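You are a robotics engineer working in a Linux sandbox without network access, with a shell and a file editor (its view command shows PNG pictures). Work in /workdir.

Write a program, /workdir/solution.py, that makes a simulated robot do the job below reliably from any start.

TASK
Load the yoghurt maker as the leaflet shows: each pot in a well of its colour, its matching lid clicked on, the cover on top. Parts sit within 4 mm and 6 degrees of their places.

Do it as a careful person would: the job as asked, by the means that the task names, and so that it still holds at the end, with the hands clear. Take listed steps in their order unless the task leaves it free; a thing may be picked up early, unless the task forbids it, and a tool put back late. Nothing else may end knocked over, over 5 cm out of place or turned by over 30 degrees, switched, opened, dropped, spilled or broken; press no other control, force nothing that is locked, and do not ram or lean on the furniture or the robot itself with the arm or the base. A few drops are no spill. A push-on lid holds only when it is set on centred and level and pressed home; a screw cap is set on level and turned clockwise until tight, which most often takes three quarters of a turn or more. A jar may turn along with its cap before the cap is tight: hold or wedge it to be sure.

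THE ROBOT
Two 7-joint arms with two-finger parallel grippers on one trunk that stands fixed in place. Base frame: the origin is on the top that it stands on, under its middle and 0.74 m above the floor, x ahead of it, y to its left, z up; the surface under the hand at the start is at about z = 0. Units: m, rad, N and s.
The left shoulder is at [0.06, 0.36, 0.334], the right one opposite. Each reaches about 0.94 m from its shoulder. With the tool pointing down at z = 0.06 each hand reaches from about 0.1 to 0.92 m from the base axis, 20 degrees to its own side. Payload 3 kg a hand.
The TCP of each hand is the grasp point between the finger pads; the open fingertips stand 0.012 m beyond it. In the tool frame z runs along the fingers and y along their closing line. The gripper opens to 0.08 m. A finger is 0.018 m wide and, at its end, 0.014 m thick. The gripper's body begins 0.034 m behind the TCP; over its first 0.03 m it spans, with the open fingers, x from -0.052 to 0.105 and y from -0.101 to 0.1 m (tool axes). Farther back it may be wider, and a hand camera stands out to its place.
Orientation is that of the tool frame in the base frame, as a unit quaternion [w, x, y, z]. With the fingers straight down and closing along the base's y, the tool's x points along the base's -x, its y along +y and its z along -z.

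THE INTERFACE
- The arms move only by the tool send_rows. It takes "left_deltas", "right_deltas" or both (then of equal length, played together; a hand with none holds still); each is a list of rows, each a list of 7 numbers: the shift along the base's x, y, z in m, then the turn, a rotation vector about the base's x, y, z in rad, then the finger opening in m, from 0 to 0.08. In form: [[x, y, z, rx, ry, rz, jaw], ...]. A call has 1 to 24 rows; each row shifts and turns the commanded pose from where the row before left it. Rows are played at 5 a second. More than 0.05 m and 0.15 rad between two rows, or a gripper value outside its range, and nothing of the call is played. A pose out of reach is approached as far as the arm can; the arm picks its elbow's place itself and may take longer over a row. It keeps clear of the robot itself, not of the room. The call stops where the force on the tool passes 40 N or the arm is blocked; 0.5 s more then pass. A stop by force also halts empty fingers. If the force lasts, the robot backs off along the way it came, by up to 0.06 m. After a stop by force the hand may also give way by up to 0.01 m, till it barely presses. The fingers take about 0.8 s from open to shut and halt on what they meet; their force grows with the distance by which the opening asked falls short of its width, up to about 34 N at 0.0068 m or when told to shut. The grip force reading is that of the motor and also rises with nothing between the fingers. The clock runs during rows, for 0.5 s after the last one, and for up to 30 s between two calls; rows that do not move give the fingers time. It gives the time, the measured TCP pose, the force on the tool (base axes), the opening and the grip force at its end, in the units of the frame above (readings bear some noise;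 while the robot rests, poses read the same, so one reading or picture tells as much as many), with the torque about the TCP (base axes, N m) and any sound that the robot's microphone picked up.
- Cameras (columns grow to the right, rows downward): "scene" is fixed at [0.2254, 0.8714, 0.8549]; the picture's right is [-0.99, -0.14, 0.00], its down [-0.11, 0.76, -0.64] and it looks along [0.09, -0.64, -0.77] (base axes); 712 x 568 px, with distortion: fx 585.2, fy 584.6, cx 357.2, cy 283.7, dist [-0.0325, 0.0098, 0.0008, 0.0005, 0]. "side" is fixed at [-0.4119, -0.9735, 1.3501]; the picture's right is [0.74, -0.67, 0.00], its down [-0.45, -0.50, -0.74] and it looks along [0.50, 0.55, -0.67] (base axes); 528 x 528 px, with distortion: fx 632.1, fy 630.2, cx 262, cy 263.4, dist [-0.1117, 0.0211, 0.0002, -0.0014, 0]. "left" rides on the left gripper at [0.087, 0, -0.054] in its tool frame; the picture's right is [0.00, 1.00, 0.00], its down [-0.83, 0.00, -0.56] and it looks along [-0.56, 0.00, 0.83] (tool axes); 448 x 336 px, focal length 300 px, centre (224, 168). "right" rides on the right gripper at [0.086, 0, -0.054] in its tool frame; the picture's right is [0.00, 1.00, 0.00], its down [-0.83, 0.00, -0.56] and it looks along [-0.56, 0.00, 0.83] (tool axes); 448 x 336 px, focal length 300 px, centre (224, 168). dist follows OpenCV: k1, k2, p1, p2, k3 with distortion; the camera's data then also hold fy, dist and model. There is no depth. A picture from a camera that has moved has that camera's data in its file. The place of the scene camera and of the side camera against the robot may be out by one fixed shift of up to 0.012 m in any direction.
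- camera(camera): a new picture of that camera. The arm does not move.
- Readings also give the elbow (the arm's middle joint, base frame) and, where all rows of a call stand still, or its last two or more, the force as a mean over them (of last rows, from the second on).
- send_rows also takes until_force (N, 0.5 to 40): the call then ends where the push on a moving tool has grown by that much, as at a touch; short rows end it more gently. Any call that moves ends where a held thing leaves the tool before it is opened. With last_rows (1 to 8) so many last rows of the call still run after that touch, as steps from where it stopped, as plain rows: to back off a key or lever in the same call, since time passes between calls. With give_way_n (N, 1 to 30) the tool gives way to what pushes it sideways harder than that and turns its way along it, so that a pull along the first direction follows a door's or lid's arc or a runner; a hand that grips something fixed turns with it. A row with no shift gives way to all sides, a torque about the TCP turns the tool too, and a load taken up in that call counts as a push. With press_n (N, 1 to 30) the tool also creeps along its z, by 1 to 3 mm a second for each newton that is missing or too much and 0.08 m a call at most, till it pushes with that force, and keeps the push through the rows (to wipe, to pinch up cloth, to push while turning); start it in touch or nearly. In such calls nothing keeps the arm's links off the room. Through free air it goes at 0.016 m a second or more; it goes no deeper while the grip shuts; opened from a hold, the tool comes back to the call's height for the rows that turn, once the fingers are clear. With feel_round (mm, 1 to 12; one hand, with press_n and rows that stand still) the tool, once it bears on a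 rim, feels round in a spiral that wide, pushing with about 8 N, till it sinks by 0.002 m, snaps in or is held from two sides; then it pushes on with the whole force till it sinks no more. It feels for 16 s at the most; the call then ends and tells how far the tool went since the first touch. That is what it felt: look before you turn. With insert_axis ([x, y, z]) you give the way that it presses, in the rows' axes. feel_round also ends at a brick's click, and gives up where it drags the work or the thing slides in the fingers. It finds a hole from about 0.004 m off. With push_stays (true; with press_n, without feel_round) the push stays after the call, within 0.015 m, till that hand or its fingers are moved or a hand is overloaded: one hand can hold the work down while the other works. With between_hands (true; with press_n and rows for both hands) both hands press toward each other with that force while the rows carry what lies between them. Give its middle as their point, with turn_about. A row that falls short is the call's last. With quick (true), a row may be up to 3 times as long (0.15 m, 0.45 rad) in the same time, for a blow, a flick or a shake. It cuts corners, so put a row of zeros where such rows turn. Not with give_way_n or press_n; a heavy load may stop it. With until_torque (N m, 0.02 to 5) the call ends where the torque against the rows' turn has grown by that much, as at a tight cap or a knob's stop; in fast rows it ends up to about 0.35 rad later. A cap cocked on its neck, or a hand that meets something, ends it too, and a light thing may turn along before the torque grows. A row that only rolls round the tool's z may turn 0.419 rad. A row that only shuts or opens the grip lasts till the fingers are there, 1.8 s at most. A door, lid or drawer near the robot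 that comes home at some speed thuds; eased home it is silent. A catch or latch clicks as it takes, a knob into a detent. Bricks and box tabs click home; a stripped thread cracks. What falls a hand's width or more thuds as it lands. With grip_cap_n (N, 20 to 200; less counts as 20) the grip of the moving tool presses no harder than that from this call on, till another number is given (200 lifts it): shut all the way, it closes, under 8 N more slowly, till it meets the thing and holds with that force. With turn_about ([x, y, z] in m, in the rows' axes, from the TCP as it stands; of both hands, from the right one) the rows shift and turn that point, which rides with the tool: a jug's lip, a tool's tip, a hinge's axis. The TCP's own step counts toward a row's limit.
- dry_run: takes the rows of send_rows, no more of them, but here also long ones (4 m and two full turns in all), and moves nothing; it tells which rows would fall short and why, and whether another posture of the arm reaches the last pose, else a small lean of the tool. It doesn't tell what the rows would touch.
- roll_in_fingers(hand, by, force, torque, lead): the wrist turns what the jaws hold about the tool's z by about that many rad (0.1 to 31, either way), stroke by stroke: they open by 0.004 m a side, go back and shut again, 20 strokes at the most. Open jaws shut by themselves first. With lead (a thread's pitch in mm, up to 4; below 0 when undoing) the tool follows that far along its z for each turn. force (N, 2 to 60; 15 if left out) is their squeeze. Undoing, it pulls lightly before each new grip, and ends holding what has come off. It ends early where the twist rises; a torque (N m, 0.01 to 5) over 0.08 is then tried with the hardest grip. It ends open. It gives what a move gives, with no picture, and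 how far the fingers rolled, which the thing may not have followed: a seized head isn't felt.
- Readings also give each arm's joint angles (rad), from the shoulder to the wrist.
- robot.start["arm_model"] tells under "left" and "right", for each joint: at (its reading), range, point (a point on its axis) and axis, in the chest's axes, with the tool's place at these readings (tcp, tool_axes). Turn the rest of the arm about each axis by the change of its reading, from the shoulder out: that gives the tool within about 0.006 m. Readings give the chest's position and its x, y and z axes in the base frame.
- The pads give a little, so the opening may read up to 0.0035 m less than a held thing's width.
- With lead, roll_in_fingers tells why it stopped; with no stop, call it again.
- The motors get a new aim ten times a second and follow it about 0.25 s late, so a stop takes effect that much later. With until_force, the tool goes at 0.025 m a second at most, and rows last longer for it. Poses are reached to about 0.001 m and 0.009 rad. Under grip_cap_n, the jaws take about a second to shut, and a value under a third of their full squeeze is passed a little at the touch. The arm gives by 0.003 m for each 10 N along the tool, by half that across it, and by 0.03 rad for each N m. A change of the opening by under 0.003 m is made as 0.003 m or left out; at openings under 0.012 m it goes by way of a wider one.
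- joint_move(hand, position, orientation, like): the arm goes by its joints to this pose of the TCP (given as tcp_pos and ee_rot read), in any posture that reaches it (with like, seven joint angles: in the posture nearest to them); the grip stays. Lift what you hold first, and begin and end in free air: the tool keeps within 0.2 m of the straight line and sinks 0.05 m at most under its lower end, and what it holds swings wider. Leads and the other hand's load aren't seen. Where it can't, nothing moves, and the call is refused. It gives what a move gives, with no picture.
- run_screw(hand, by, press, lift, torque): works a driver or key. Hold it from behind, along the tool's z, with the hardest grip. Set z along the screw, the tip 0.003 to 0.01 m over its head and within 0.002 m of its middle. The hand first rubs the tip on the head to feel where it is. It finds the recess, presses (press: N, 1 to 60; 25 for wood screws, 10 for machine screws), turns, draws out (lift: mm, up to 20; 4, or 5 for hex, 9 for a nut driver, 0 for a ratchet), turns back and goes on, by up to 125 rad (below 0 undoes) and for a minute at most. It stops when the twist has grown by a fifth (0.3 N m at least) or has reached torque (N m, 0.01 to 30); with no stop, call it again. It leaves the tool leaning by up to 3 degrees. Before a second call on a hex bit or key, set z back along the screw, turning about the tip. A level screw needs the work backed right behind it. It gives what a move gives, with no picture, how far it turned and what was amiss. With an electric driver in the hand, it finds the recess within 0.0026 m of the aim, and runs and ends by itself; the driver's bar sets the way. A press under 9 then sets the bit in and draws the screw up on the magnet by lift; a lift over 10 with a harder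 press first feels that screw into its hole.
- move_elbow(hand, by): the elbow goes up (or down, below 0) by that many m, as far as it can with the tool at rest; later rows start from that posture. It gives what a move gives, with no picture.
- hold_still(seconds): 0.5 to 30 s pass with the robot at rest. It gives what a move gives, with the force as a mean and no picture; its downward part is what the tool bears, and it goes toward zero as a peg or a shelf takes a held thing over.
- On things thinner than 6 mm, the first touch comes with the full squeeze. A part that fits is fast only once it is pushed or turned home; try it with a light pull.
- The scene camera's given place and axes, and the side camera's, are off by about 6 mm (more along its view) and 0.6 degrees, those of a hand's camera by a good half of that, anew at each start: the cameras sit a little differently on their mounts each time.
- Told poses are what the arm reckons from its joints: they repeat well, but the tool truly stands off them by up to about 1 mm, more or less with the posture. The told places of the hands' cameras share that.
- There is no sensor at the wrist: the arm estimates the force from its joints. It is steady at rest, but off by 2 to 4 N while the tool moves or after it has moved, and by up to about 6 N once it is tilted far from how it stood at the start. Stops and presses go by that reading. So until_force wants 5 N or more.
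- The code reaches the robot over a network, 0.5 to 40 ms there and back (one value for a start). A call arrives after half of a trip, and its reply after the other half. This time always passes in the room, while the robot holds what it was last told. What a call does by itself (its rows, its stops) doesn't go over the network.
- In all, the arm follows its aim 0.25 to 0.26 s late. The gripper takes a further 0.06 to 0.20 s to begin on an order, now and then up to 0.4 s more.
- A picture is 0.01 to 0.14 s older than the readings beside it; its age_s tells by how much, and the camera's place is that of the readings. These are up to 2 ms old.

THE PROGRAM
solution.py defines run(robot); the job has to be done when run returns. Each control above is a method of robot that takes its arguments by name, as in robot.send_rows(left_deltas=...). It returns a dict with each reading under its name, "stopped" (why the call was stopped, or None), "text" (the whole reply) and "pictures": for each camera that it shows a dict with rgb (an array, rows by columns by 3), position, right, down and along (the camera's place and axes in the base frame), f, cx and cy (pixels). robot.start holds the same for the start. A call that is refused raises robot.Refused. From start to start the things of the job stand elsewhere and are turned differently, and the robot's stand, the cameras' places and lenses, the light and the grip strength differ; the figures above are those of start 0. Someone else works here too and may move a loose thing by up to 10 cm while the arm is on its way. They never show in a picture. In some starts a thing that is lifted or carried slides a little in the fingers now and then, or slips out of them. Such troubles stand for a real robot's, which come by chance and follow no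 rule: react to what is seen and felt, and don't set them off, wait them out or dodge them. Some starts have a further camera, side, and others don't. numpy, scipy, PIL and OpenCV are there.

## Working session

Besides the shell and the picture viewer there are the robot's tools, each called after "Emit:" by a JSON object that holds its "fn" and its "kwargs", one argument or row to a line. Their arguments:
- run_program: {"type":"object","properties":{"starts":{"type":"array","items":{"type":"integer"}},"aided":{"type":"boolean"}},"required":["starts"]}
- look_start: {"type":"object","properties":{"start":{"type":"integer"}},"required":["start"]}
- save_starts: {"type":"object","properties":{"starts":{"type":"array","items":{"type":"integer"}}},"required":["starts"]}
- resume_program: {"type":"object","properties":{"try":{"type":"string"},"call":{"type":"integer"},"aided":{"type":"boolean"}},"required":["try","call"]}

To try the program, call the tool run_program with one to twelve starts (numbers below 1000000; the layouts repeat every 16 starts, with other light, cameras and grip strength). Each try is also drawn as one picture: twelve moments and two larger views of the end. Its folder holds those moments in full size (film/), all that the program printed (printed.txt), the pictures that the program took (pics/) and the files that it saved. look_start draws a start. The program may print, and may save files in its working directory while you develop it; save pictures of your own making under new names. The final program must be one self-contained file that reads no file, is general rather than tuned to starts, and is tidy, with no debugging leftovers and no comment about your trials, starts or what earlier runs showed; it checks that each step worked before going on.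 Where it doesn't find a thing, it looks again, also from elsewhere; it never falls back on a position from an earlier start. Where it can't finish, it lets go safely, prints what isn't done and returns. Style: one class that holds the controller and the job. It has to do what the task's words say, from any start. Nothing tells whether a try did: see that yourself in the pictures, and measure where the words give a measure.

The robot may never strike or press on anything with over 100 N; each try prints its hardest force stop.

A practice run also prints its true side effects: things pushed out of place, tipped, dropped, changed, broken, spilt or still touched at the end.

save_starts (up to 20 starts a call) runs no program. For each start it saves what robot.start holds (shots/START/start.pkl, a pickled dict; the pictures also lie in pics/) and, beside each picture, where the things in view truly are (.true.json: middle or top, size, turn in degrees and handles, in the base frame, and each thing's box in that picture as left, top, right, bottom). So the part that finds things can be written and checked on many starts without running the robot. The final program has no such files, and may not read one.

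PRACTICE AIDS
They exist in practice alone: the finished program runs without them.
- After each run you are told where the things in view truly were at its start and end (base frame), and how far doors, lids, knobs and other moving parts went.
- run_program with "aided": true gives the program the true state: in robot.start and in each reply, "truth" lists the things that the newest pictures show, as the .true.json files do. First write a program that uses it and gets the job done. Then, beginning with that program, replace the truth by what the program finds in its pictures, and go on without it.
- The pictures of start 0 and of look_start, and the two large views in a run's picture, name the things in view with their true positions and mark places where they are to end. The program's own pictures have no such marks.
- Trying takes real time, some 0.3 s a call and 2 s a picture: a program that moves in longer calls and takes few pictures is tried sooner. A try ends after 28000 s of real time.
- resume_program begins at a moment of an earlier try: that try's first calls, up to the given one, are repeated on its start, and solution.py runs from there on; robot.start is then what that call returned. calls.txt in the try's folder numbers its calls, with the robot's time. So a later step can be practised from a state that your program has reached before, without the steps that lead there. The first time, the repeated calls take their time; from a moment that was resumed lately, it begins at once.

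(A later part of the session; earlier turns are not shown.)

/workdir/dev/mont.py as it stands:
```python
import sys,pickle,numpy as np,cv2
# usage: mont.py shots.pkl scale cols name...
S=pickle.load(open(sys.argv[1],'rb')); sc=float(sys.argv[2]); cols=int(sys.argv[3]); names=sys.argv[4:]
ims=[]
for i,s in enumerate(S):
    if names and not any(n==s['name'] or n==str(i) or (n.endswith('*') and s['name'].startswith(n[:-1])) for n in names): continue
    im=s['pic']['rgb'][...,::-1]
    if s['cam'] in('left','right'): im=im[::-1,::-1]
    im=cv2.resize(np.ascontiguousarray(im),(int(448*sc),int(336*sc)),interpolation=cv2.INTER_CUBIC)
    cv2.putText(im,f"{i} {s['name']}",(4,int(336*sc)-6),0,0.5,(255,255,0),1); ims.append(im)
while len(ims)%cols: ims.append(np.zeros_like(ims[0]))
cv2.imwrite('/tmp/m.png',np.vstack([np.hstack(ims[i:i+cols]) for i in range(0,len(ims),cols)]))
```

```bash
cd /workdir; grep -v ' joint \| send_ ' runs/006_start0/printed.txt | cut -c1-200 | head -120; python3 - <<'EOF'
import pickle,sys
sys.path.insert(0,'/workdir')
S=pickle.load(open('runs/006_start0/shots.pkl','rb'))
for s in S:
    if s['name']=='load': print(s['load'].kind,s['cam'],s['st'][s['cam']+'_gripper_width'],s['st'][s['cam']+'_finger_force'],end=' | ')
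print([t for t in S[-1]['truth'] if 'pot' in t['name']][:2])
EOF
```

```text
SURVEY 12
PICK pot red [0.255 0.392 0.   ]
GRASP left yaw 225 tilt -10 cost 2.39 cpu 0.3
INHAND pot [0.9 0.  0.4] tilt 0 yaw 0
INHAND pot [-0.1  0.   0.1] tilt 0 yaw 0
WELL [('pot', [-1.0, 0.0, 14.0], 0)]
PICK pot red [0.186 0.382 0.   ]
  dry right hand would fall short: row 1 (row 1: the arm would meet the robot's body; short by 0.004 m and 0.0 rad; no clear posture reaches the last pose from here)
Approach: no clear way for the right arm
  dry right hand would fall short: row 1 (row 1: the arm would meet the robot's body; short by 0.004 m and 0.0 rad; no clear posture reaches the last pose from here)
  dry right hand would fall short: row 1 (row 1: the arm would meet the robot's body; short by 0.004 m and 0.0 rad; no clear posture reaches the last pose from here)
Setback: pot 1 no way to reach the pot
SURVEY 11
PICK pot red [0.186 0.382 0.   ]
  dry right hand would fall short: row 1 (row 1: the arm would meet the robot's body; short by 0.005 m and 0.0 rad; no clear posture reaches the last pose from here)
Approach: no clear way for the right arm
  dry right hand would fall short: row 1 (row 1: the arm would meet the robot's body; short by 0.004 m and 0.0 rad; no clear posture reaches the last pose from here)
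GRASP right yaw 0 tilt 40 cost 7.37 cpu 2.0
INHAND pot [-0.2  0.5  0.2] tilt 0 yaw 1
INHAND pot [ 0.4 -0.3  0.2] tilt 0 yaw 0
WELL [('pot', [0.0, 0.0, 14.0], 0)]
PICK pot yellow [0.394 0.381 0.   ]
GRASP left yaw 315 tilt 10 cost 1.75 cpu 0.2
INHAND pot [-0.2 -0.5  0.2] tilt 0 yaw -1
INHAND pot [ 0.3  0.  -0.2] tilt 0 yaw 0
WELL [('pot', [-0.0, 0.0, 14.0], 0)]
PICK pot yellow [0.245 0.554 0.   ]
GRASP left yaw 225 tilt 0 cost 1.64 cpu 0.2
Setback: pot 3 the pot has been moved
SURVEY 9
PICK pot yellow [0.287 0.495 0.   ]
GRASP left yaw 210 tilt 0 cost 1.56 cpu 0.2
INHAND pot [-0.7 -1.   0.6] tilt 0 yaw -2
INHAND pot [-0.2  0.2 -0.1] tilt 0 yaw 0
WELL [('pot', [0.0, 1.0, 14.0], 0)]
PICK pot blue [0.395 0.47  0.   ]
GRASP left yaw 0 tilt 10 cost 1.34 cpu 0.2
INHAND pot [-0.7 -0.6 -0.4] tilt 0 yaw 0
INHAND pot [ 0.6 -0.3  0.7] tilt 0 yaw 0
WELL [('pot', [-0.0, -0.0, 14.0], 0)]
PICK pot blue [0.104 0.184 0.   ]
GRASP right yaw 135 tilt -10 cost 1.67 cpu 0.2
INHAND pot [ 0.5  0.2 -0.4] tilt 0 yaw 1
INHAND pot [ 0.4 -0.3 -0.3] tilt 0 yaw 0
WELL [('pot', [0.0, 1.0, 14.0], 0)]
PICK lid red [ 0.266 -0.091  0.   ]
GRASP right yaw 60 tilt 0 cost 1.48 cpu 0.2
INHAND lid [-0.   0.2  0.3] tilt 0 yaw 0
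lid above 0.0013999999999999985 
WELL [('pot', [-2.0, 1.0, 14.0], 0), ('lid', [-2.0, 0.0, 72.0], 0)]
touch 0.001600000000000018 
press 20 [0.0002 0.0009 0.0011] [-3.2, -5.8, 19.7] 
press 30 [0.00000000e+00 6.00000000e-04 1.38777878e-17] [-4.4, -9.8, 28.4] snap
PICK lid red [ 0.294 -0.283  0.   ]
GRASP left yaw 240 tilt 0 cost 1.23 cpu 0.3
INHAND lid [-0.2 -0.8  0.4] tilt 0 yaw 0
lid above 0.0015999999999999903 
WELL [('pot', [1.0, 0.0, 14.0], 0), ('lid', [1.0, 0.0, 72.0], 0)]
touch 0.001700000000000007 
press 20 [ 0.001  -0.0006  0.0002] [-7.3, 3.5, 20.5] snap
PICK lid yellow [0.167 0.08  0.   ]
GRASP right yaw 345 tilt 0 cost 1.70 cpu 0.2
INHAND lid [ 0.9 -0.3  0. ] tilt 0 yaw 0
lid above 0.0014965376474592035 
WELL [('pot', [-0.0, 0.0, 14.0], 0), ('lid', [-0.0, 0.0, 72.0], 0)]
touch 0.0015000000000000152 
press 20 [0.0003 0.0013 0.0009] [-1.6, -5.9, 19.9] 
press 30 [ 5.0e-04  1.7e-03 -1.0e-04] [-3.1, -9.2, 30.9] snap
PICK lid yellow [ 0.147 -0.106  0.   ]
GRASP left yaw 195 tilt 0 cost 1.18 cpu 0.2
INHAND lid [-0.2 -0.2  0.5] tilt 0 yaw 0
lid above 0.001799999999999996 
WELL [('pot', [0.0, 1.0, 14.0], 0), ('lid', [0.0, 1.0, 72.0], 0)]
touch 0.001700000000000007 
press 20 [ 0.001  -0.0008  0.0004] [-3.9, 2.1, 19.7] snap
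PICK lid blue [ 0.361 -0.132  0.   ]
GRASP left yaw 315 tilt 0 cost 1.21 cpu 0.2
INHAND lid [ 0.2  0.3 -0.4] tilt 0 yaw 0
lid above 0.0011999986020688191 
WELL [('pot', [-0.0, -0.0, 14.0], 0), ('lid', [-0.0, -1.0, 72.0], 0)]
touch 0.00180000000000001 
press 20 [ 0.0007 -0.0008  0.0004] [-3.5, 1.8, 18.1] snap
PICK lid blue [ 0.171 -0.233  0.   ]
GRASP left yaw 240 tilt -10 cost 1.71 cpu 0.2
INHAND lid [0.8 0.2 0.1] tilt 0 yaw 1
lid above 0.001399946715131023 
WELL [('pot', [0.0, 1.0, 14.0], 0), ('lid', [0.0, -0.0, 72.0], 0)]
touch 0.00180000000000001 
press 20 [ 0.0007 -0.0011  0.0005] [-2.7, 3.7, 21.6] snap
PICK cover None [ 0.552 -0.235  0.   ]
GRASP right yaw 60 tilt 0 cost 0.87 cpu 0.1
INHAND cover [0.9 0.4 0.6] tilt 0 yaw 0
cover above 0.0007999999999999882
WELL [('pot', [-1.0, 1.0, 14.0], 0), ('lid', [-1.0, 1.0, 71.0], 0)]
cpu 10.257253876
pot left 0.0452 29.6 | pot left 0.0452 29.9 | pot right 0.0441 28.3 | pot right 0.0441 27.6 | pot left 0.0464 30.7 | pot left 0.0464 30.5 | pot left 0.045 32.2 | pot left 0.045 32.1 | pot left 0.045 27.8 | pot left 0.045 27.0 | pot right 0.0426 29.1 | pot right 0.0426 28.9 | lid right 0.0555 33.9 | lid left 0.0555 33.8 | lid right 0.0549 33.8 | lid left 0.0549 34.1 | lid left 0.0553 33.6 | lid left 0.0549 33.5 | cover right 0.0276 34.3 | [{'name': 'strawberry pot', 'centre': [0.359, 0.176, 0.047], 'size': [0.052, 0.052, 0.066], 'yaw': -25.0, 'tilt': 0, 'foot_top_z': [0.014, 0.08]}, {'name': 'strawberry pot', 'centre': [0.281, 0.177, 0.047], 'size': [0.052, 0.052, 0.066], 'yaw': -166.0, 'tilt': 0, 'foot_top_z': [0.014, 0.08]}]
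```

```bash
cd /workdir; grep -o 'heard.*' runs/006_start0/printed.txt | sort | uniq -c; grep -n -A22 'PICK pot yellow \[0.394' runs/006_start0/printed.txt | cut -c1-190; cat > dev/mont2.py <<'EOF'
EOF
python3 dev/mont.py runs/006_start0/shots.pkl 0.85 4 well | head
```

```text
      5 heard: crack
      6 heard: snap
208:PICK pot yellow [0.394 0.381 0.   ]
209-   282.5 joint r [0.4442, 0.0761, 0.3262] w0.0619 F[0.8, 0.1, -0.9] q[0.8, 0.4, -0.1, 1.5, 0.3, 1.7, 0.5] 0.02 
210-   285.3 joint r [0.5586, -0.3385, 0.4481] w0.0619 F[-0.2, -0.6, -0.4] q[0.1, 0.1, -0.1, 1.7, 0.1, 1.8, 0.3] 0.09 
211-   287.5 joint r [0.3411, -0.6405, 0.5431] w0.0619 F[0.9, 0.5, -0.5] q[-0.8, -0.3, 0.1, 1.8, -0.2, 1.9, 0.1] 0.02 
212-   289.5 joint r [0.2301, -0.6252, 0.6541] w0.0619 F[0.8, -0.4, 0.3] q[-1.0, -0.6, 0.0, 1.8, -0.0, 1.9, -0.0] 0.0 
213-   290.2 send_ l [0.3495, 0.4825, 0.6546] w0.0722 F[-1.0, -0.1, 0.4] q[-0.4, -0.6, 0.0, 1.8, 0.0, 1.9, -0.0]  
214-   292.0 joint l [0.4823, 0.4758, 0.3709] w0.0722 F[0.7, 0.1, 1.8] q[-0.3, -0.3, 0.1, 2.3, -0.1, 1.2, -0.3] 0.03 
215-   293.6 joint l [0.3948, 0.3808, 0.1109] w0.0722 F[0.8, -1.2, 2.0] q[-0.1, -0.1, 0.1, 2.8, -0.3, 0.5, -0.6] 0.05 
216-GRASP left yaw 315 tilt 10 cost 1.75 cpu 0.2
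217-   294.4 send_ l [0.3945, 0.3805, 0.1109] w0.0722 F[0.5, -0.9, 2.0] q[-0.1, -0.1, 0.1, 2.8, -0.3, 0.5, -0.6]  
218-   295.5 send_ l [0.3945, 0.3817, 0.1112] w0.0722 F[1.1, -1.6, 0.8] q[-0.1, -0.1, 0.1, 2.8, -0.3, 0.5, -0.6]  
219-   298.6 send_ l [0.3939, 0.3803, 0.0511] w0.0722 F[1.1, 0.4, 1.7] q[-0.1, 0.2, 0.1, 2.8, -0.5, 0.3, -0.4]  
220-   300.2 send_ l [0.394, 0.3802, 0.0513] w0.0464 F[0.6, 0.0, 1.6] q[-0.1, 0.2, 0.1, 2.8, -0.5, 0.3, -0.4]  
221-   301.7 send_ l [0.3932, 0.38, 0.1492] w0.0464 F[-0.1, -1.2, -2.1] q[-0.1, -0.2, 0.1, 2.8, -0.2, 0.6, -0.7]  
222-   304.7 send_ l [0.2822, 0.0988, 0.1491] w0.0464 F[0.8, 0.5, -0.9] q[0.3, -0.2, 0.6, 2.8, 0.2, 0.7, -0.2]  
223-INHAND pot [-0.2 -0.5  0.2] tilt 0 yaw -1
224-   305.9 send_ l [0.2833, 0.0999, 0.1486] w0.0464 F[0.6, -0.4, -1.5] q[0.3, -0.2, 0.6, 2.8, 0.2, 0.7, -0.2]  
225-   307.0 send_ l [0.2822, 0.1001, 0.1492] w0.0464 F[1.2, -0.1, -2.0] q[0.3, -0.2, 0.6, 2.8, 0.2, 0.7, -0.2]  
226-   309.5 send_ l [0.2818, 0.0998, 0.1017] w0.0464 F[0.3, -1.0, -0.2] q[0.3, -0.0, 0.6, 2.8, 0.0, 0.5, -0.1]  
227-   310.2 send_ l [0.2819, 0.0998, 0.1013] w0.0464 F[0.6, -1.2, -0.4] q[0.3, -0.0, 0.6, 2.8, 0.0, 0.5, -0.1]  
228-INHAND pot [ 0.3  0.  -0.2] tilt 0 yaw 0
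229-   311.3 send_ l [0.2819, 0.0998, 0.1013] w0.0464 F[0.7, -1.1, -0.3] q[0.3, -0.0, 0.6, 2.8, 0.0, 0.5, -0.1]  
230-   313.2 send_ l [0.2814, 0.0998, 0.071] w0.0464 F[-0.2, 0.1, -0.5] q[0.3, 0.1, 0.6, 2.8, -0.2, 0.4, 0.1]  
```

View /tmp/m.png

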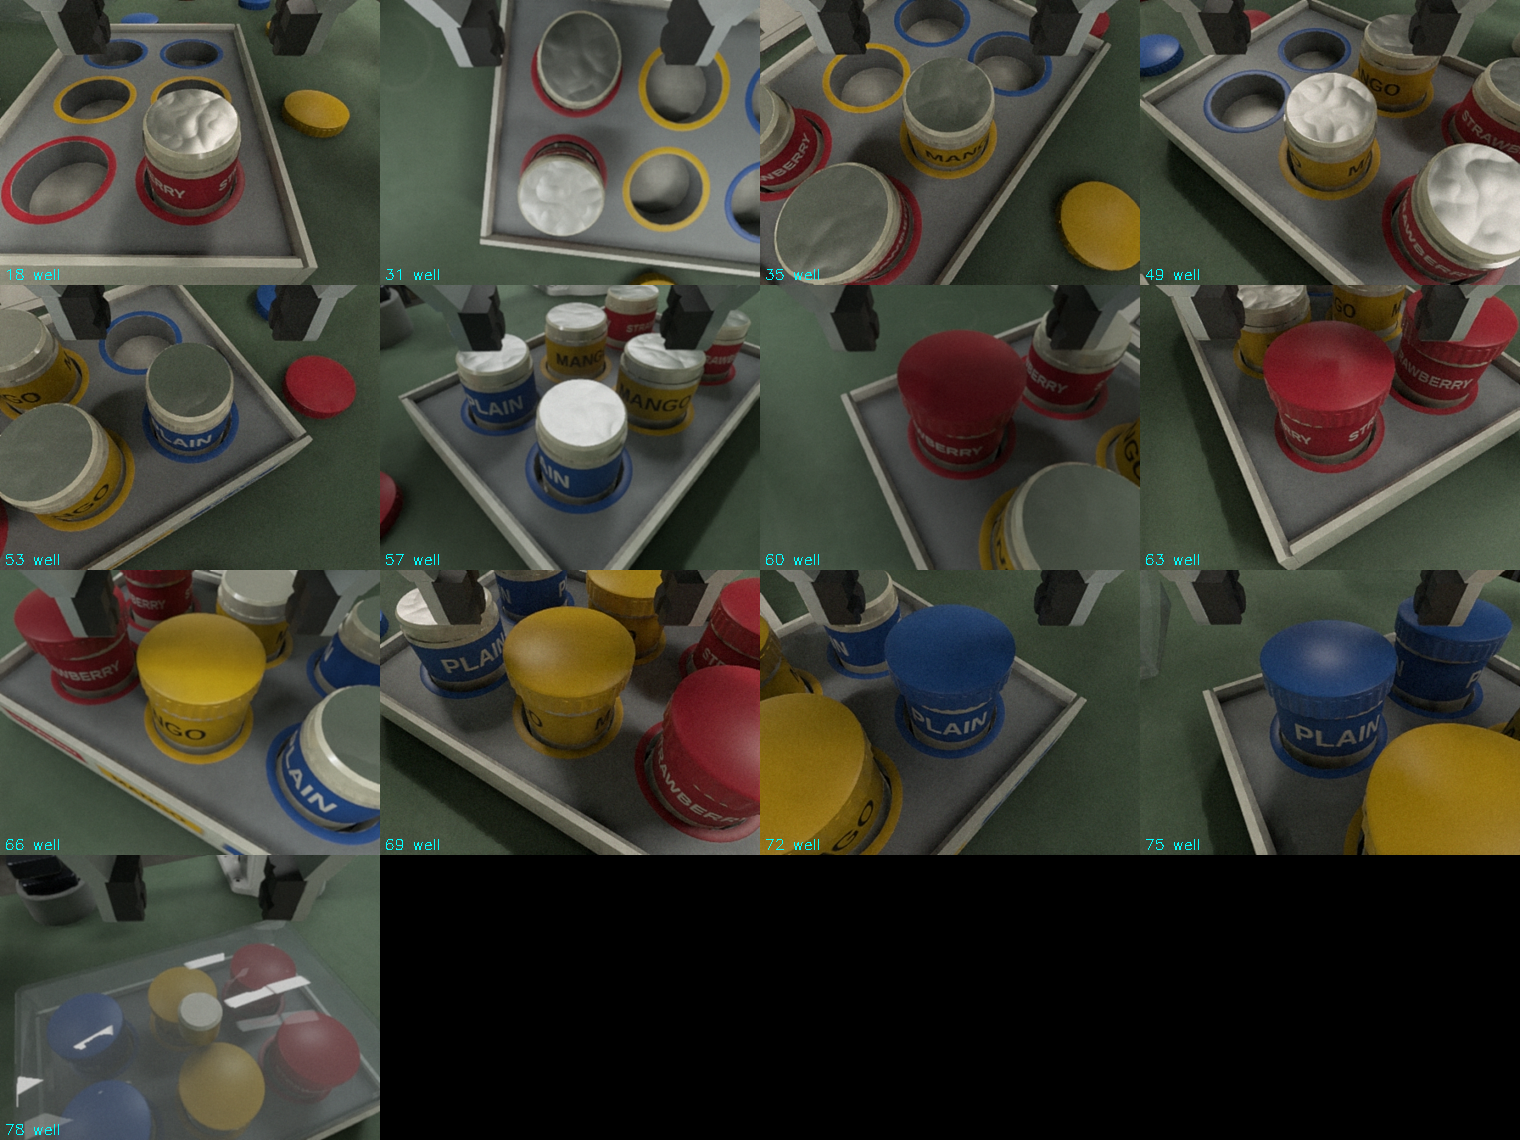

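```bash
cd /workdir && cat src/a_head.py
```

```text
"""Load the yoghurt maker in the leaflet's order: pots, lids, cover.

Things are found with the hand cameras by fitting their known shapes to the pictures. Grasps and
paths are chosen on a sphere model of the robot. Each step is checked by sight, touch or sound.
"""
from types import SimpleNamespace as Record

import cv2
import numpy as np
from scipy.ndimage import map_coordinates
from scipy.optimize import least_squares
from scipy.spatial.transform import Rotation

HANDS = ("left", "right")
COLOURS = ("red", "yellow", "blue")
UP = np.array([0.0, 0.0, 1.0])

# Shapes of the things (m). A thing's place is the middle of its underside.
RADIUS = {"pot": 0.026, "lid": 0.028}
HEIGHT = {"pot": 0.066, "lid": 0.012, "cover": 0.058, "maker": 0.044, "leaflet": 0.265}
HALF = {"cover": (0.123, 0.085), "maker": (0.130, 0.092), "leaflet": (0.210, 0.0965)}
KNOB_RADIUS, KNOB_TOP = 0.014, 0.080
WELL_PITCH, WELL_FLOOR, DECK = 0.076, 0.014, 0.036
LID_SEAT = 0.071
WALL_X = 0.76

# How the things are held: the finger opening before, during and after the grip.
OPENING = {"pot": (0.072, 0.047, 0.062), "lid": (0.074, 0.055, 0.066), "cover": (0.060, 0.028, 0.045)}
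GRIP_HEIGHT = {"pot": 0.051, "lid": 0.0135, "cover": 0.073}
CARRY_HEIGHT = 0.098

# The camera mast between the arms, as spheres (x, y, z, radius).
MAST = np.array([[0, 0, 0.025, 0.05], [-0.05, 0, 0.1, 0.035], [0, 0, 0.1, 0.035], [0.035, 0, 0.1, 0.03]]
                + [[0.012 - 0.25 * z, 0, z, 0.023] for z in np.arange(0.14, 0.9, 0.035)])


# ---------------------------------------------------------------- geometry

def dot(a, b):
    return (a * b).sum(-1)


def norm(v):
    return np.linalg.norm(v, axis=-1)


def unit(v):
    return v / np.maximum(norm(v), 1e-12)[..., None]


def turned(matrices, vectors):
    return np.einsum("...ij,...j->...i", matrices, vectors)


def wrap(angle, period=2 * np.pi):
    return (angle + period / 2) % period - period / 2


def spin(axis, angle):
    """Rotation matrices about one axis, one for each angle."""
    angle = np.asarray(angle, float)[..., None, None]
    k = np.cross(np.eye(3), axis)
    return np.eye(3) + np.sin(angle) * k + (1 - np.cos(angle)) * (k @ k)


def rotation(vector):
    return Rotation.from_rotvec(vector).as_matrix()


def rotvec(matrix):
    return Rotation.from_matrix(matrix).as_rotvec()


def righting(axis):
    """The least rotation that stands this axis upright."""
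    return rotation(unit(np.cross(axis, UP)) * np.arccos(np.clip(axis[2], -1, 1)))


def tool_down(yaw, tilt=0.0):
    """Tool axes with a level closing line. A positive tilt raises the camera's side."""
    return spin(UP, yaw) @ spin(np.array([0.0, 1.0, 0.0]), tilt) @ np.diag([-1.0, 1.0, -1.0])


def grid(*axes):
    return [a.ravel() for a in np.meshgrid(*axes, indexing="ij")]


def circle(count):
    angle = np.arange(count) * 2 * np.pi / count
    return np.stack([np.cos(angle), np.sin(angle), np.zeros(count)], -1)


def make_thing(kind, place, colour=None, yaw=0.0, axis=UP):
    return Record(kind=kind, colour=colour, place=np.array(place, float), yaw=yaw, axis=np.array(axis, float))


def well_places(maker):
    """Middles of the six wells at deck height, two of each colour in turn."""
    column, row = grid([-1, 0, 1], [-0.5, 0.5])
    local = np.stack([column * WELL_PITCH, row * WELL_PITCH, np.full(6, DECK)], -1)
    return maker.place + local @ spin(UP, maker.yaw).T


def distance_to(thing, points):
    """Distance of points from a thing's solid; zero inside it."""
    offset = points - thing.place
    if thing.kind in RADIUS:
        height = offset @ thing.axis
        aside = norm(offset - height[..., None] * thing.axis) - RADIUS[thing.kind]
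        beyond = np.maximum(height - HEIGHT[thing.kind], -height)
        return np.hypot(np.maximum(aside, 0), np.maximum(beyond, 0))
    local = offset @ spin(UP, thing.yaw)
    aside = norm(np.maximum(abs(local[..., :2]) - HALF[thing.kind], 0))
    distance = np.hypot(aside, np.maximum(local[..., 2] - HEIGHT[thing.kind], 0))
    if thing.kind == "cover":
        knob = np.hypot(np.maximum(norm(local[..., :2]) - KNOB_RADIUS, 0), np.maximum(local[..., 2] - KNOB_TOP, 0))
        return np.minimum(distance, knob)
    if thing.kind == "leaflet":
        face = unit(np.array([0, -HEIGHT["leaflet"], 2 * HALF["leaflet"][1]]))
        return np.maximum(distance, (local + [0, HALF["leaflet"][1], 0]) @ face - 0.008)
    return distance


def thing_spheres(thing):
    """Spheres (x, y, z, radius) that stand in for a carried thing."""
    if thing.kind == "cover":
        x, y, z = grid(np.linspace(-0.108, 0.108, 7), np.linspace(-0.07, 0.07, 5), [0.018, 0.042])
        centres, radius = np.stack([x, y, z], -1) @ spin(UP, thing.yaw).T, 0.02
    else:
        radius = min(HEIGHT[thing.kind] / 2, 0.012)
        ring = circle(8) * (RADIUS[thing.kind] - radius)
        levels = np.unique([radius, HEIGHT[thing.kind] - radius])
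        centres = np.vstack([ring + z * UP for z in levels]) @ righting(thing.axis)
    return np.column_stack([centres + thing.place, np.full(len(centres), radius)])


def least_gap(a, radii_a, b, radii_b, pairs=True):
    """Least gap between two sets of spheres, for each entry of a batch."""
    a, b = a.astype(np.float32), b.astype(np.float32)
    square = dot(a, a)[..., None] + dot(b, b)[..., None, :] - 2 * a @ np.swapaxes(b, -1, -2)
    reach = np.where(pairs, radii_a[:, None] + radii_b, -1).astype(np.float32)
    return (np.sqrt(np.maximum(square, 0)) - reach).min((-1, -2))


# ---------------------------------------------------------------- the robot's model

def hand_spheres(opening):
    """The gripper with its camera as spheres (x, y, z, radius) in the tool frame."""
    spheres = [(0, y, -0.058, 0.024) for y in np.linspace(-0.077, 0.077, 9)]
    spheres += [(0, y, -0.08, 0.031) for y in np.linspace(-0.072, 0.072, 5)]
    spheres += [(-0.034, 0, -0.058, 0.024), (0.092, 0, -0.06, 0.023), (0.055, 0, -0.08, 0.015)]
    for side in (-1, 1):
        for x in (-1, 1):
            spheres += [(x * 0.01, side * 0.089, -0.046, 0.012)]
            spheres += [(x * 0.004, side * (opening / 2 + 0.007), z, 0.0075) for z in (0.005, -0.004)]
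        spheres += [(0, side * (opening / 2 + out), z, 0.012) for out, z in ((0.012, -0.014), (0.016, -0.027))]
    return np.array(spheres)


def arm_model(start, hand):
    """Joint axes and link spheres of one arm in the base frame, at its start posture."""
    told = start["arm_model"][hand]
    chest, origin = np.array(start["chest axes"]).T, np.array(start["chest position"])
    points, axes = np.array(told["point"]) @ chest.T + origin, unit(np.array(told["axis"]) @ chest.T)
    tcp, tool = chest @ told["tcp"] + origin, rotation(rotvec(chest @ np.array(told["tool_axes"]).T))
    shoulder, elbow, wrist = points[1], points[3], points[4]
    foot, side, z = shoulder * [1, 1, 0], np.sign(axes[0, 2]), tool[:, 2]
    upper, fore = unit(points[2] - shoulder), axes[4] * np.sign(axes[4] @ (wrist - elbow))
    a2, a4, a6 = side * axes[1], side * axes[3], side * axes[5]
    knuckle = points[6] + z * (z @ (wrist - points[6]))
    links = [
        [(foot + 0.03 * UP, 0.075), (foot + [-0.07, 0, 0.03], 0.075), (foot + 0.09 * UP, 0.066)],
        [(foot + 0.15 * UP, 0.058), (foot + 0.2 * UP, 0.058), (shoulder - 0.07 * UP - 0.03 * a2, 0.066),
         (shoulder - 0.07 * a2, 0.066)],
        [(shoulder + 0.07 * a2, 0.066), (shoulder, 0.06), (shoulder + 0.07 * upper + 0.03 * a2, 0.064),
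         (shoulder + 0.13 * upper, 0.058), (shoulder + 0.18 * upper, 0.058)],
        [(shoulder + 0.23 * upper, 0.058), ((shoulder + 0.23 * upper + elbow + 0.06 * a4) / 2, 0.058),
         (elbow + 0.06 * a4, 0.057)],
        [(elbow - 0.06 * a4, 0.057), (elbow, 0.055), (wrist - 0.33 * fore - 0.02 * a4, 0.058),
         (wrist - 0.28 * fore, 0.058)],
        [(wrist - 0.23 * fore, 0.058), (wrist - 0.175 * fore + 0.04 * a6, 0.045),
         (wrist - 0.12 * fore + 0.075 * a6, 0.036), (wrist - 0.06 * fore + 0.08 * a6, 0.036)],
        [(wrist + 0.075 * a6, 0.062), (wrist - 0.018 * a6, 0.058), ((wrist + knuckle) / 2, 0.05),
         (knuckle, 0.052), (knuckle - 0.035 * z, 0.05)],
        [(tcp - 0.16 * z, 0.047), (tcp - 0.12 * z, 0.047)]
        + [(tcp - 0.12 * z + y * tool[:, 1], 0.032) for y in (-0.06, 0.06)],
    ]
    return Record(points=points, axes=axes, at=np.array(told["at"]), limits=np.array(told["range"]),
                  tcp=tcp, tool=tool, foot=foot, side=side,
                  link=np.array([k for k, link in enumerate(links) for _ in link]),
                  centres=np.array([centre for link in links for centre, _ in link]),
                  radii=np.array([radius for link in links for _, radius in link]))


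def forward(arm, postures):
    """Link spheres' centres, TCP and tool axes for each posture."""
    postures = np.atleast_2d(postures)
    turns, shifts = [np.tile(np.eye(3), (len(postures), 1, 1))], [np.zeros((len(postures), 3))]
    for point, axis, change in zip(arm.points, arm.axes, (postures - arm.at).T):
        step = spin(axis, change)
        shifts.append(shifts[-1] + turned(turns[-1], point - step @ point))
        turns.append(turns[-1] @ step)
    centres = np.stack([turns[k] @ centre + shifts[k] for k, centre in zip(arm.link, arm.centres)], 1)
    return centres, turns[-1] @ arm.tcp + shifts[-1], turns[-1] @ arm.tool


def angle_about(axis, source, target):
    return np.arctan2(dot(np.cross(source, target), axis), dot(source, target) - dot(source, axis) * dot(target, axis))


def two_turns(outer, inner, source, target, branch):
    """Angles about two square axes that carry source onto target, and whether they exist."""
    a, b = dot(target, outer), dot(source, inner)
    rest = dot(source, source) - a * a - b * b
    between = (a[:, None] * outer + b[:, None] * inner
               + (branch * np.sqrt(np.maximum(rest, 0)))[:, None] * np.cross(outer, inner))
    return angle_about(outer, between, target), angle_about(inner, source, between), rest > 0


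def joint_room(arm, postures):
    return np.minimum(postures - arm.limits[:, 0], arm.limits[:, 1] - postures).min(-1)


def inverse(arm, places, tools, samples=40):
    """All postures for the given poses, with the last joint sampled. Returns pose indices and postures."""
    shoulder, elbow, wrist, flange = arm.points[[1, 3, 4, 6]]
    axes = arm.axes
    index, last, wrist_branch, shoulder_branch = grid(
        np.arange(len(places)), np.linspace(*(arm.limits[6] + [0.1, -0.1]), samples), [-1, 1], [-1, 1])
    whole, undo_last = tools[index] @ arm.tool.T, spin(axes[6], arm.at[6] - last)
    seen = turned(np.swapaxes(whole, 1, 2), shoulder - places[index]) + arm.tcp - flange
    seen = turned(np.swapaxes(undo_last, 1, 2), seen) + flange - wrist
    upper, fore = shoulder - elbow, wrist - elbow
    cosine = (upper @ upper + fore @ fore - dot(seen, seen)) / (2 * norm(upper) * norm(fore))
    d4 = np.arccos(unit(upper) @ unit(fore)) - np.arccos(np.clip(cosine, -1, 1))
    d5, d6, solved = two_turns(axes[4], axes[5], seen, spin(axes[3], -d4) @ upper - fore, wrist_branch)
    rest = whole @ undo_last @ spin(axes[5], -d6) @ spin(axes[4], -d5) @ spin(axes[3], -d4)
    d1, d2, _ = two_turns(axes[0], axes[1], np.tile(axes[2], (len(index), 1)), rest @ axes[2], shoulder_branch)
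    d3 = angle_about(axes[2], axes[1], spin(axes[1], -d2) @ spin(axes[0], -d1) @ rest @ axes[1])
    middle = arm.limits.mean(1)
    postures = middle + wrap(arm.at + np.stack([d1, d2, d3, d4, d5, d6, last - arm.at[6]], 1) - middle)
    valid = solved & (abs(cosine) < 1) & (joint_room(arm, postures) > 0.06)
    return index[valid], postures[valid]


def shortfall(value, wanted):
    return np.maximum(1 - value / wanted, 0) ** 2
```

```bash
cd /workdir && cat src/c_motion.py
```

```text
class Setback(Exception):
    """A step did not work out and has to be tried again."""


class YoghurtJob:
    """The controller and the job."""

    def __init__(self, robot):
        self.robot = robot
        self.now = dict(robot.start)
        self.arms = {hand: arm_model(robot.start, hand) for hand in HANDS}
        self.jaw = {hand: 0.08 for hand in HANDS}
        self.mount = {hand: np.zeros(6) for hand in HANDS}
        self.fixtures = np.vstack([MAST] + [[*picture["position"], 0.05] for name, picture
                                            in robot.start["pictures"].items() if name not in HANDS])
        self.maker = self.leaflet = self.cover = None
        self.loose = []
        self.potted = {}
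        self.lidded = set()
        self.load = {hand: None for hand in HANDS}
        self.heard = ""

    # ------------------------------------------------------------ readings and plain moves

    def call(self, control, **arguments):
        reply = getattr(self.robot, control)(**arguments)
        self.now.update(reply)
        self.heard += str(reply.get("heard") or "")
        return reply

    def pose(self, hand):
        w, x, y, z = self.now[hand + "_ee_rot"]
        return np.array(self.now[hand + "_tcp_pos"]), Rotation.from_quat([x, y, z, w]).as_matrix()

    def posture(self, hand):
        return np.array(self.now[hand + "_joint angles"])

    def rows_through(self, hand, poses, step, turn_step=0.13):
        rows = []
        place, tool = self.pose(hand)
        for next_place, next_tool in poses:
            shift, turn = next_place - place, rotvec(next_tool @ tool.T)
            count = max(1, int(np.ceil(max(norm(shift) / step, norm(turn) / turn_step))))
            rows += [[*map(float, shift / count), *map(float, turn / count), self.jaw[hand]]] * count
            place, tool = next_place, next_tool
        return rows

    def play(self, hand, rows, **options):
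        """Plays rows; returns why they were stopped, or None."""
        for first in range(0, len(rows), 24):
            stopped = self.call("send_rows", **{hand + "_deltas": rows[first:first + 24]}, **options)["stopped"]
            if stopped:
                return stopped
        return None

    def still(self, hand, count):
        return [[0.0] * 6 + [self.jaw[hand]]] * count

    def in_reach(self, hand, poses):
        rows = self.rows_through(hand, poses, np.inf, np.inf)
        return "fall short" not in self.robot.dry_run(**{hand + "_deltas": rows})["text"]

    def glide(self, hand, poses, step=0.04, within=0.004):
        """Straight moves through free air, ending at rest on the last pose."""
        for _ in range(3):
            if self.play(hand, self.rows_through(hand, poses, step) + self.still(hand, 2)):
                raise Setback("a move was stopped")
            poses = poses[-1:]
            if norm(self.pose(hand)[0] - poses[0][0]) < within:
                return
        if norm(self.pose(hand)[0] - poses[0][0]) > 0.005:
            raise Setback("a move fell short")

    def lower(self, hand, place, tool, step=0.005, force=8):
        """A straight move that ends at a touch; returns whether it did."""
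        return bool(self.play(hand, self.rows_through(hand, [(place, tool)], step), until_force=force))

    def rise(self, hand, height):
        """Goes straight up to this height of the TCP, as far as the arm can."""
        place, tool = self.pose(hand)
        for _ in range(2):
            if self.pose(hand)[0][2] < height - 0.003:
                self.play(hand, self.rows_through(hand, [(np.array([*place[:2], height]), tool)], 0.03)
                          + self.still(hand, 1))

    def set_jaw(self, hand, opening):
        self.jaw[hand] = float(opening)
        self.play(hand, self.still(hand, 1))

    # ------------------------------------------------------------ clearance

    def obstacles(self, skip=None):
        things = [self.maker, self.leaflet, self.cover, *self.loose]
        for well, pot in self.potted.items():
            things.append(pot)
            if well in self.lidded:
                things.append(make_thing("lid", [*pot.place[:2], LID_SEAT]))
        return [thing for thing in things if thing is not None and thing is not skip]

    def room_gap(self, centres, radii, skip=None, table=True):
        """Least gap between spheres and the room, for each entry of a batch."""
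        gap = WALL_X - centres[..., 0]
        if table:
            gap = np.minimum(gap, centres[..., 2])
        for thing in self.obstacles(skip):
            gap = np.minimum(gap, distance_to(thing, centres))
        return (gap - radii).min(-1)

    def tool_spheres(self, hand, opening=None):
        spheres = hand_spheres(self.jaw[hand] if opening is None else opening)
        load = self.load[hand]
        return spheres if load is None else np.vstack([spheres, load.spheres])

    def tool_gaps(self, places, tools, spheres, skip=None):
        """Gaps of a gripper at these poses to the room and to the robot's fixed parts."""
        centres = places[:, None] + spheres[:, :3] @ np.swapaxes(tools, 1, 2)
        body = spheres[:, 2] < -0.02
        room = np.minimum(self.room_gap(centres, spheres[:, 3], skip, table=False),
                          (centres[:, body, 2] - spheres[body, 3]).min(1))
        fixed = np.vstack([self.fixtures] + [np.column_stack([arm.centres[:5], arm.radii[:5]])
                                             for arm in self.arms.values()])
        return room, least_gap(centres, spheres[:, 3], fixed[:, :3], fixed[:, 3])

    def arm_spheres(self, hand, postures, spheres):
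        arm = self.arms[hand]
        centres, places, tools = forward(arm, postures)
        centres = np.concatenate([centres, places[:, None] + spheres[:, :3] @ np.swapaxes(tools, 1, 2)], 1)
        return centres, np.append(arm.radii, spheres[:, 3]), np.append(arm.link, np.full(len(spheres), 8))

    def arm_gaps(self, hand, postures, spheres, skip=None, other_posture=None):
        """Gaps of a whole arm in these postures to the room and to the robot."""
        other = HANDS[1 - HANDS.index(hand)]
        centres, radii, link = self.arm_spheres(hand, postures, spheres)
        moving, outer, inner = link > 2, link > 4, link < 6
        room = np.minimum(self.room_gap(centres[:, moving], radii[moving], skip, table=False),
                          self.room_gap(centres[:, moving & (link < 8)], radii[moving & (link < 8)], skip))
        own = least_gap(centres[:, outer], radii[outer], centres[:, inner], radii[inner],
                        link[outer, None] - link[inner] >= 3)
        posture = self.posture(other) if other_posture is None else other_posture
        others, other_radii, _ = self.arm_spheres(other, posture, self.tool_spheres(other))
        near = least_gap(centres[:, moving], radii[moving], np.vstack([others[0], self.fixtures[:, :3]]),
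                         np.append(other_radii, self.fixtures[:, 3]))
        return room, np.minimum(own, near)

    # ------------------------------------------------------------ moves by the joints

    def rest_posture(self, hand, outward=1.0):
        """A raised posture, turned outward by this angle."""
        return np.array([-outward, -0.6, 0.0, 1.8, 0.0, 1.9, 0.0])

    def joint_route(self, hand, goal):
        """Postures that lead clear of everything to the goal, or None."""
        arm, start, spheres = self.arms[hand], self.posture(hand), self.tool_spheres(hand)

        def margins(postures):
            room, body = self.arm_gaps(hand, postures, spheres)
            return np.stack([room, body, forward(arm, postures)[1][:, 2]], 1)

        ends = margins(np.array([start, goal]))

        def is_clear(route):
            for first, second in zip(route, route[1:]):
                postures = np.linspace(first, second, int(abs(second - first).max() / 0.05) + 2)
                away = abs(postures[:, None] - np.array([start, goal])).max(2)
                wanted = np.minimum([0.035, 0.025, 0.16], (ends - 0.004 + 0.03 * away[..., None]).min(1))
                if (margins(postures[::4]) < wanted[::4]).any() or (margins(postures) < wanted).any():
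                    return False
            return True

        if is_clear([start, goal]):
            return [goal]
        random = np.random.default_rng(0)
        rest = self.rest_posture(hand, 0.0)
        for attempt in range(240):
            spread = 0.15 + attempt / 300
            vias = []
            for share in [0.5] if attempt % 2 == 0 else [0.1, 0.9]:
                via = start + share * (goal - start)
                via += random.uniform(0, spread) * (rest - via) * [0, 1, 1, 1, 1, 1, 0]
                via += random.normal(0, 0.6 * spread, 7)
                vias.append(np.clip(via, arm.limits[:, 0] + 0.15, arm.limits[:, 1] - 0.15))
            if (margins(np.array(vias)) > [0.035, 0.025, 0.16]).all() and is_clear([start, *vias, goal]):
                return [*vias, goal]
        return None

    def swing(self, hand, goal):
        """Goes to a posture in short joint moves along a clear route."""
        route = self.joint_route(hand, goal)
        if route is None:
            raise Setback("no clear way for the %s arm" % hand)
        previous = self.posture(hand)
        for corner in route:
            count = int(np.ceil(abs(corner - previous).max() / 0.9))
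            for posture in np.linspace(previous, corner, count + 1)[1:]:
                _, places, tools = forward(self.arms[hand], posture)
                x, y, z, w = Rotation.from_matrix(tools[0]).as_quat().tolist()
                try:
                    reply = self.call("joint_move", hand=hand, position=places[0].tolist(),
                                      orientation=[w, x, y, z], like=posture.tolist())
                except self.robot.Refused as refusal:
                    raise Setback("a joint move was refused") from refusal
                if reply["stopped"]:
                    raise Setback("a joint move was stopped")
            previous = corner

    def rate_postures(self, hand, places, tools, spheres, skip=None):
        """Workable postures for these poses, best first, as (pose index, posture, cost)."""
        arm, other = self.arms[hand], HANDS[1 - HANDS.index(hand)]
        room, body = self.tool_gaps(places, tools, spheres, skip)
        free = np.flatnonzero((room > 0.002) & (body > 0.006))
        if not len(free):
            return []
        index, postures = inverse(arm, places[free], tools[free])
        index = free[index]
        tilt = np.arccos(np.clip(-tools[index, 2, 2], -1, 1))
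        ease = (4 * shortfall(joint_room(arm, postures), 0.35) + 3 * tilt
                + abs(postures) @ [0.15, 0, 0.35, 0, 0.35, 0, 0] + 0.15 * abs(postures[:, 6] - arm.limits[6].mean()))
        order = np.argsort(ease + 6 * shortfall(room[index], 0.02) + 8 * shortfall(body[index], 0.04))
        rated = []
        for first in range(0, len(order), 400):
            batch = order[first:first + 400]
            arm_room, arm_body = self.arm_gaps(hand, postures[batch], spheres, skip, self.rest_posture(other, 0.4))
            cost = ease[batch] + 6 * shortfall(arm_room, 0.02) + 8 * shortfall(arm_body, 0.04)
            valid = (arm_room > 0.002) & (arm_body > 0.006)
            rated += zip(index[batch][valid], postures[batch][valid], cost[valid])
            if len(rated) > 250:
                break
        return sorted(rated, key=lambda entry: entry[2])

    def make_way(self, hand, postures):
        """Rests the other arm where it is clear of these postures of the working one."""
        other, spheres = HANDS[1 - HANDS.index(hand)], self.tool_spheres(hand)
        rests = [self.rest_posture(other, outward) for outward in (1.0, 0.4, 1.6, 0.0, 2.2)]
        rests.sort(key=lambda rest: abs(rest - self.posture(other)).max() > 0.1)
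        gaps = np.array([self.arm_gaps(hand, np.array(postures), spheres, None, rest)[1].min() for rest in rests])
        rest = rests[np.argmax(gaps >= min(gaps.max(), 0.08) - 0.002)]
        if abs(rest - self.posture(other)).max() > 0.1:
            self.swing(other, rest)

    def go_to(self, hand, place, tool):
        """Brings an empty hand to a pose in free air."""
        rated = self.rate_postures(hand, place[None], tool[None], self.tool_spheres(hand))
        if not rated:
            raise Setback("a pose is out of reach")
        posture = min(rated, key=lambda entry: entry[2] + 0.2 * abs(entry[1] - self.posture(hand)).max())[1]
        self.make_way(hand, [posture])
        self.swing(hand, posture)
        self.play(hand, self.still(hand, 1))
```

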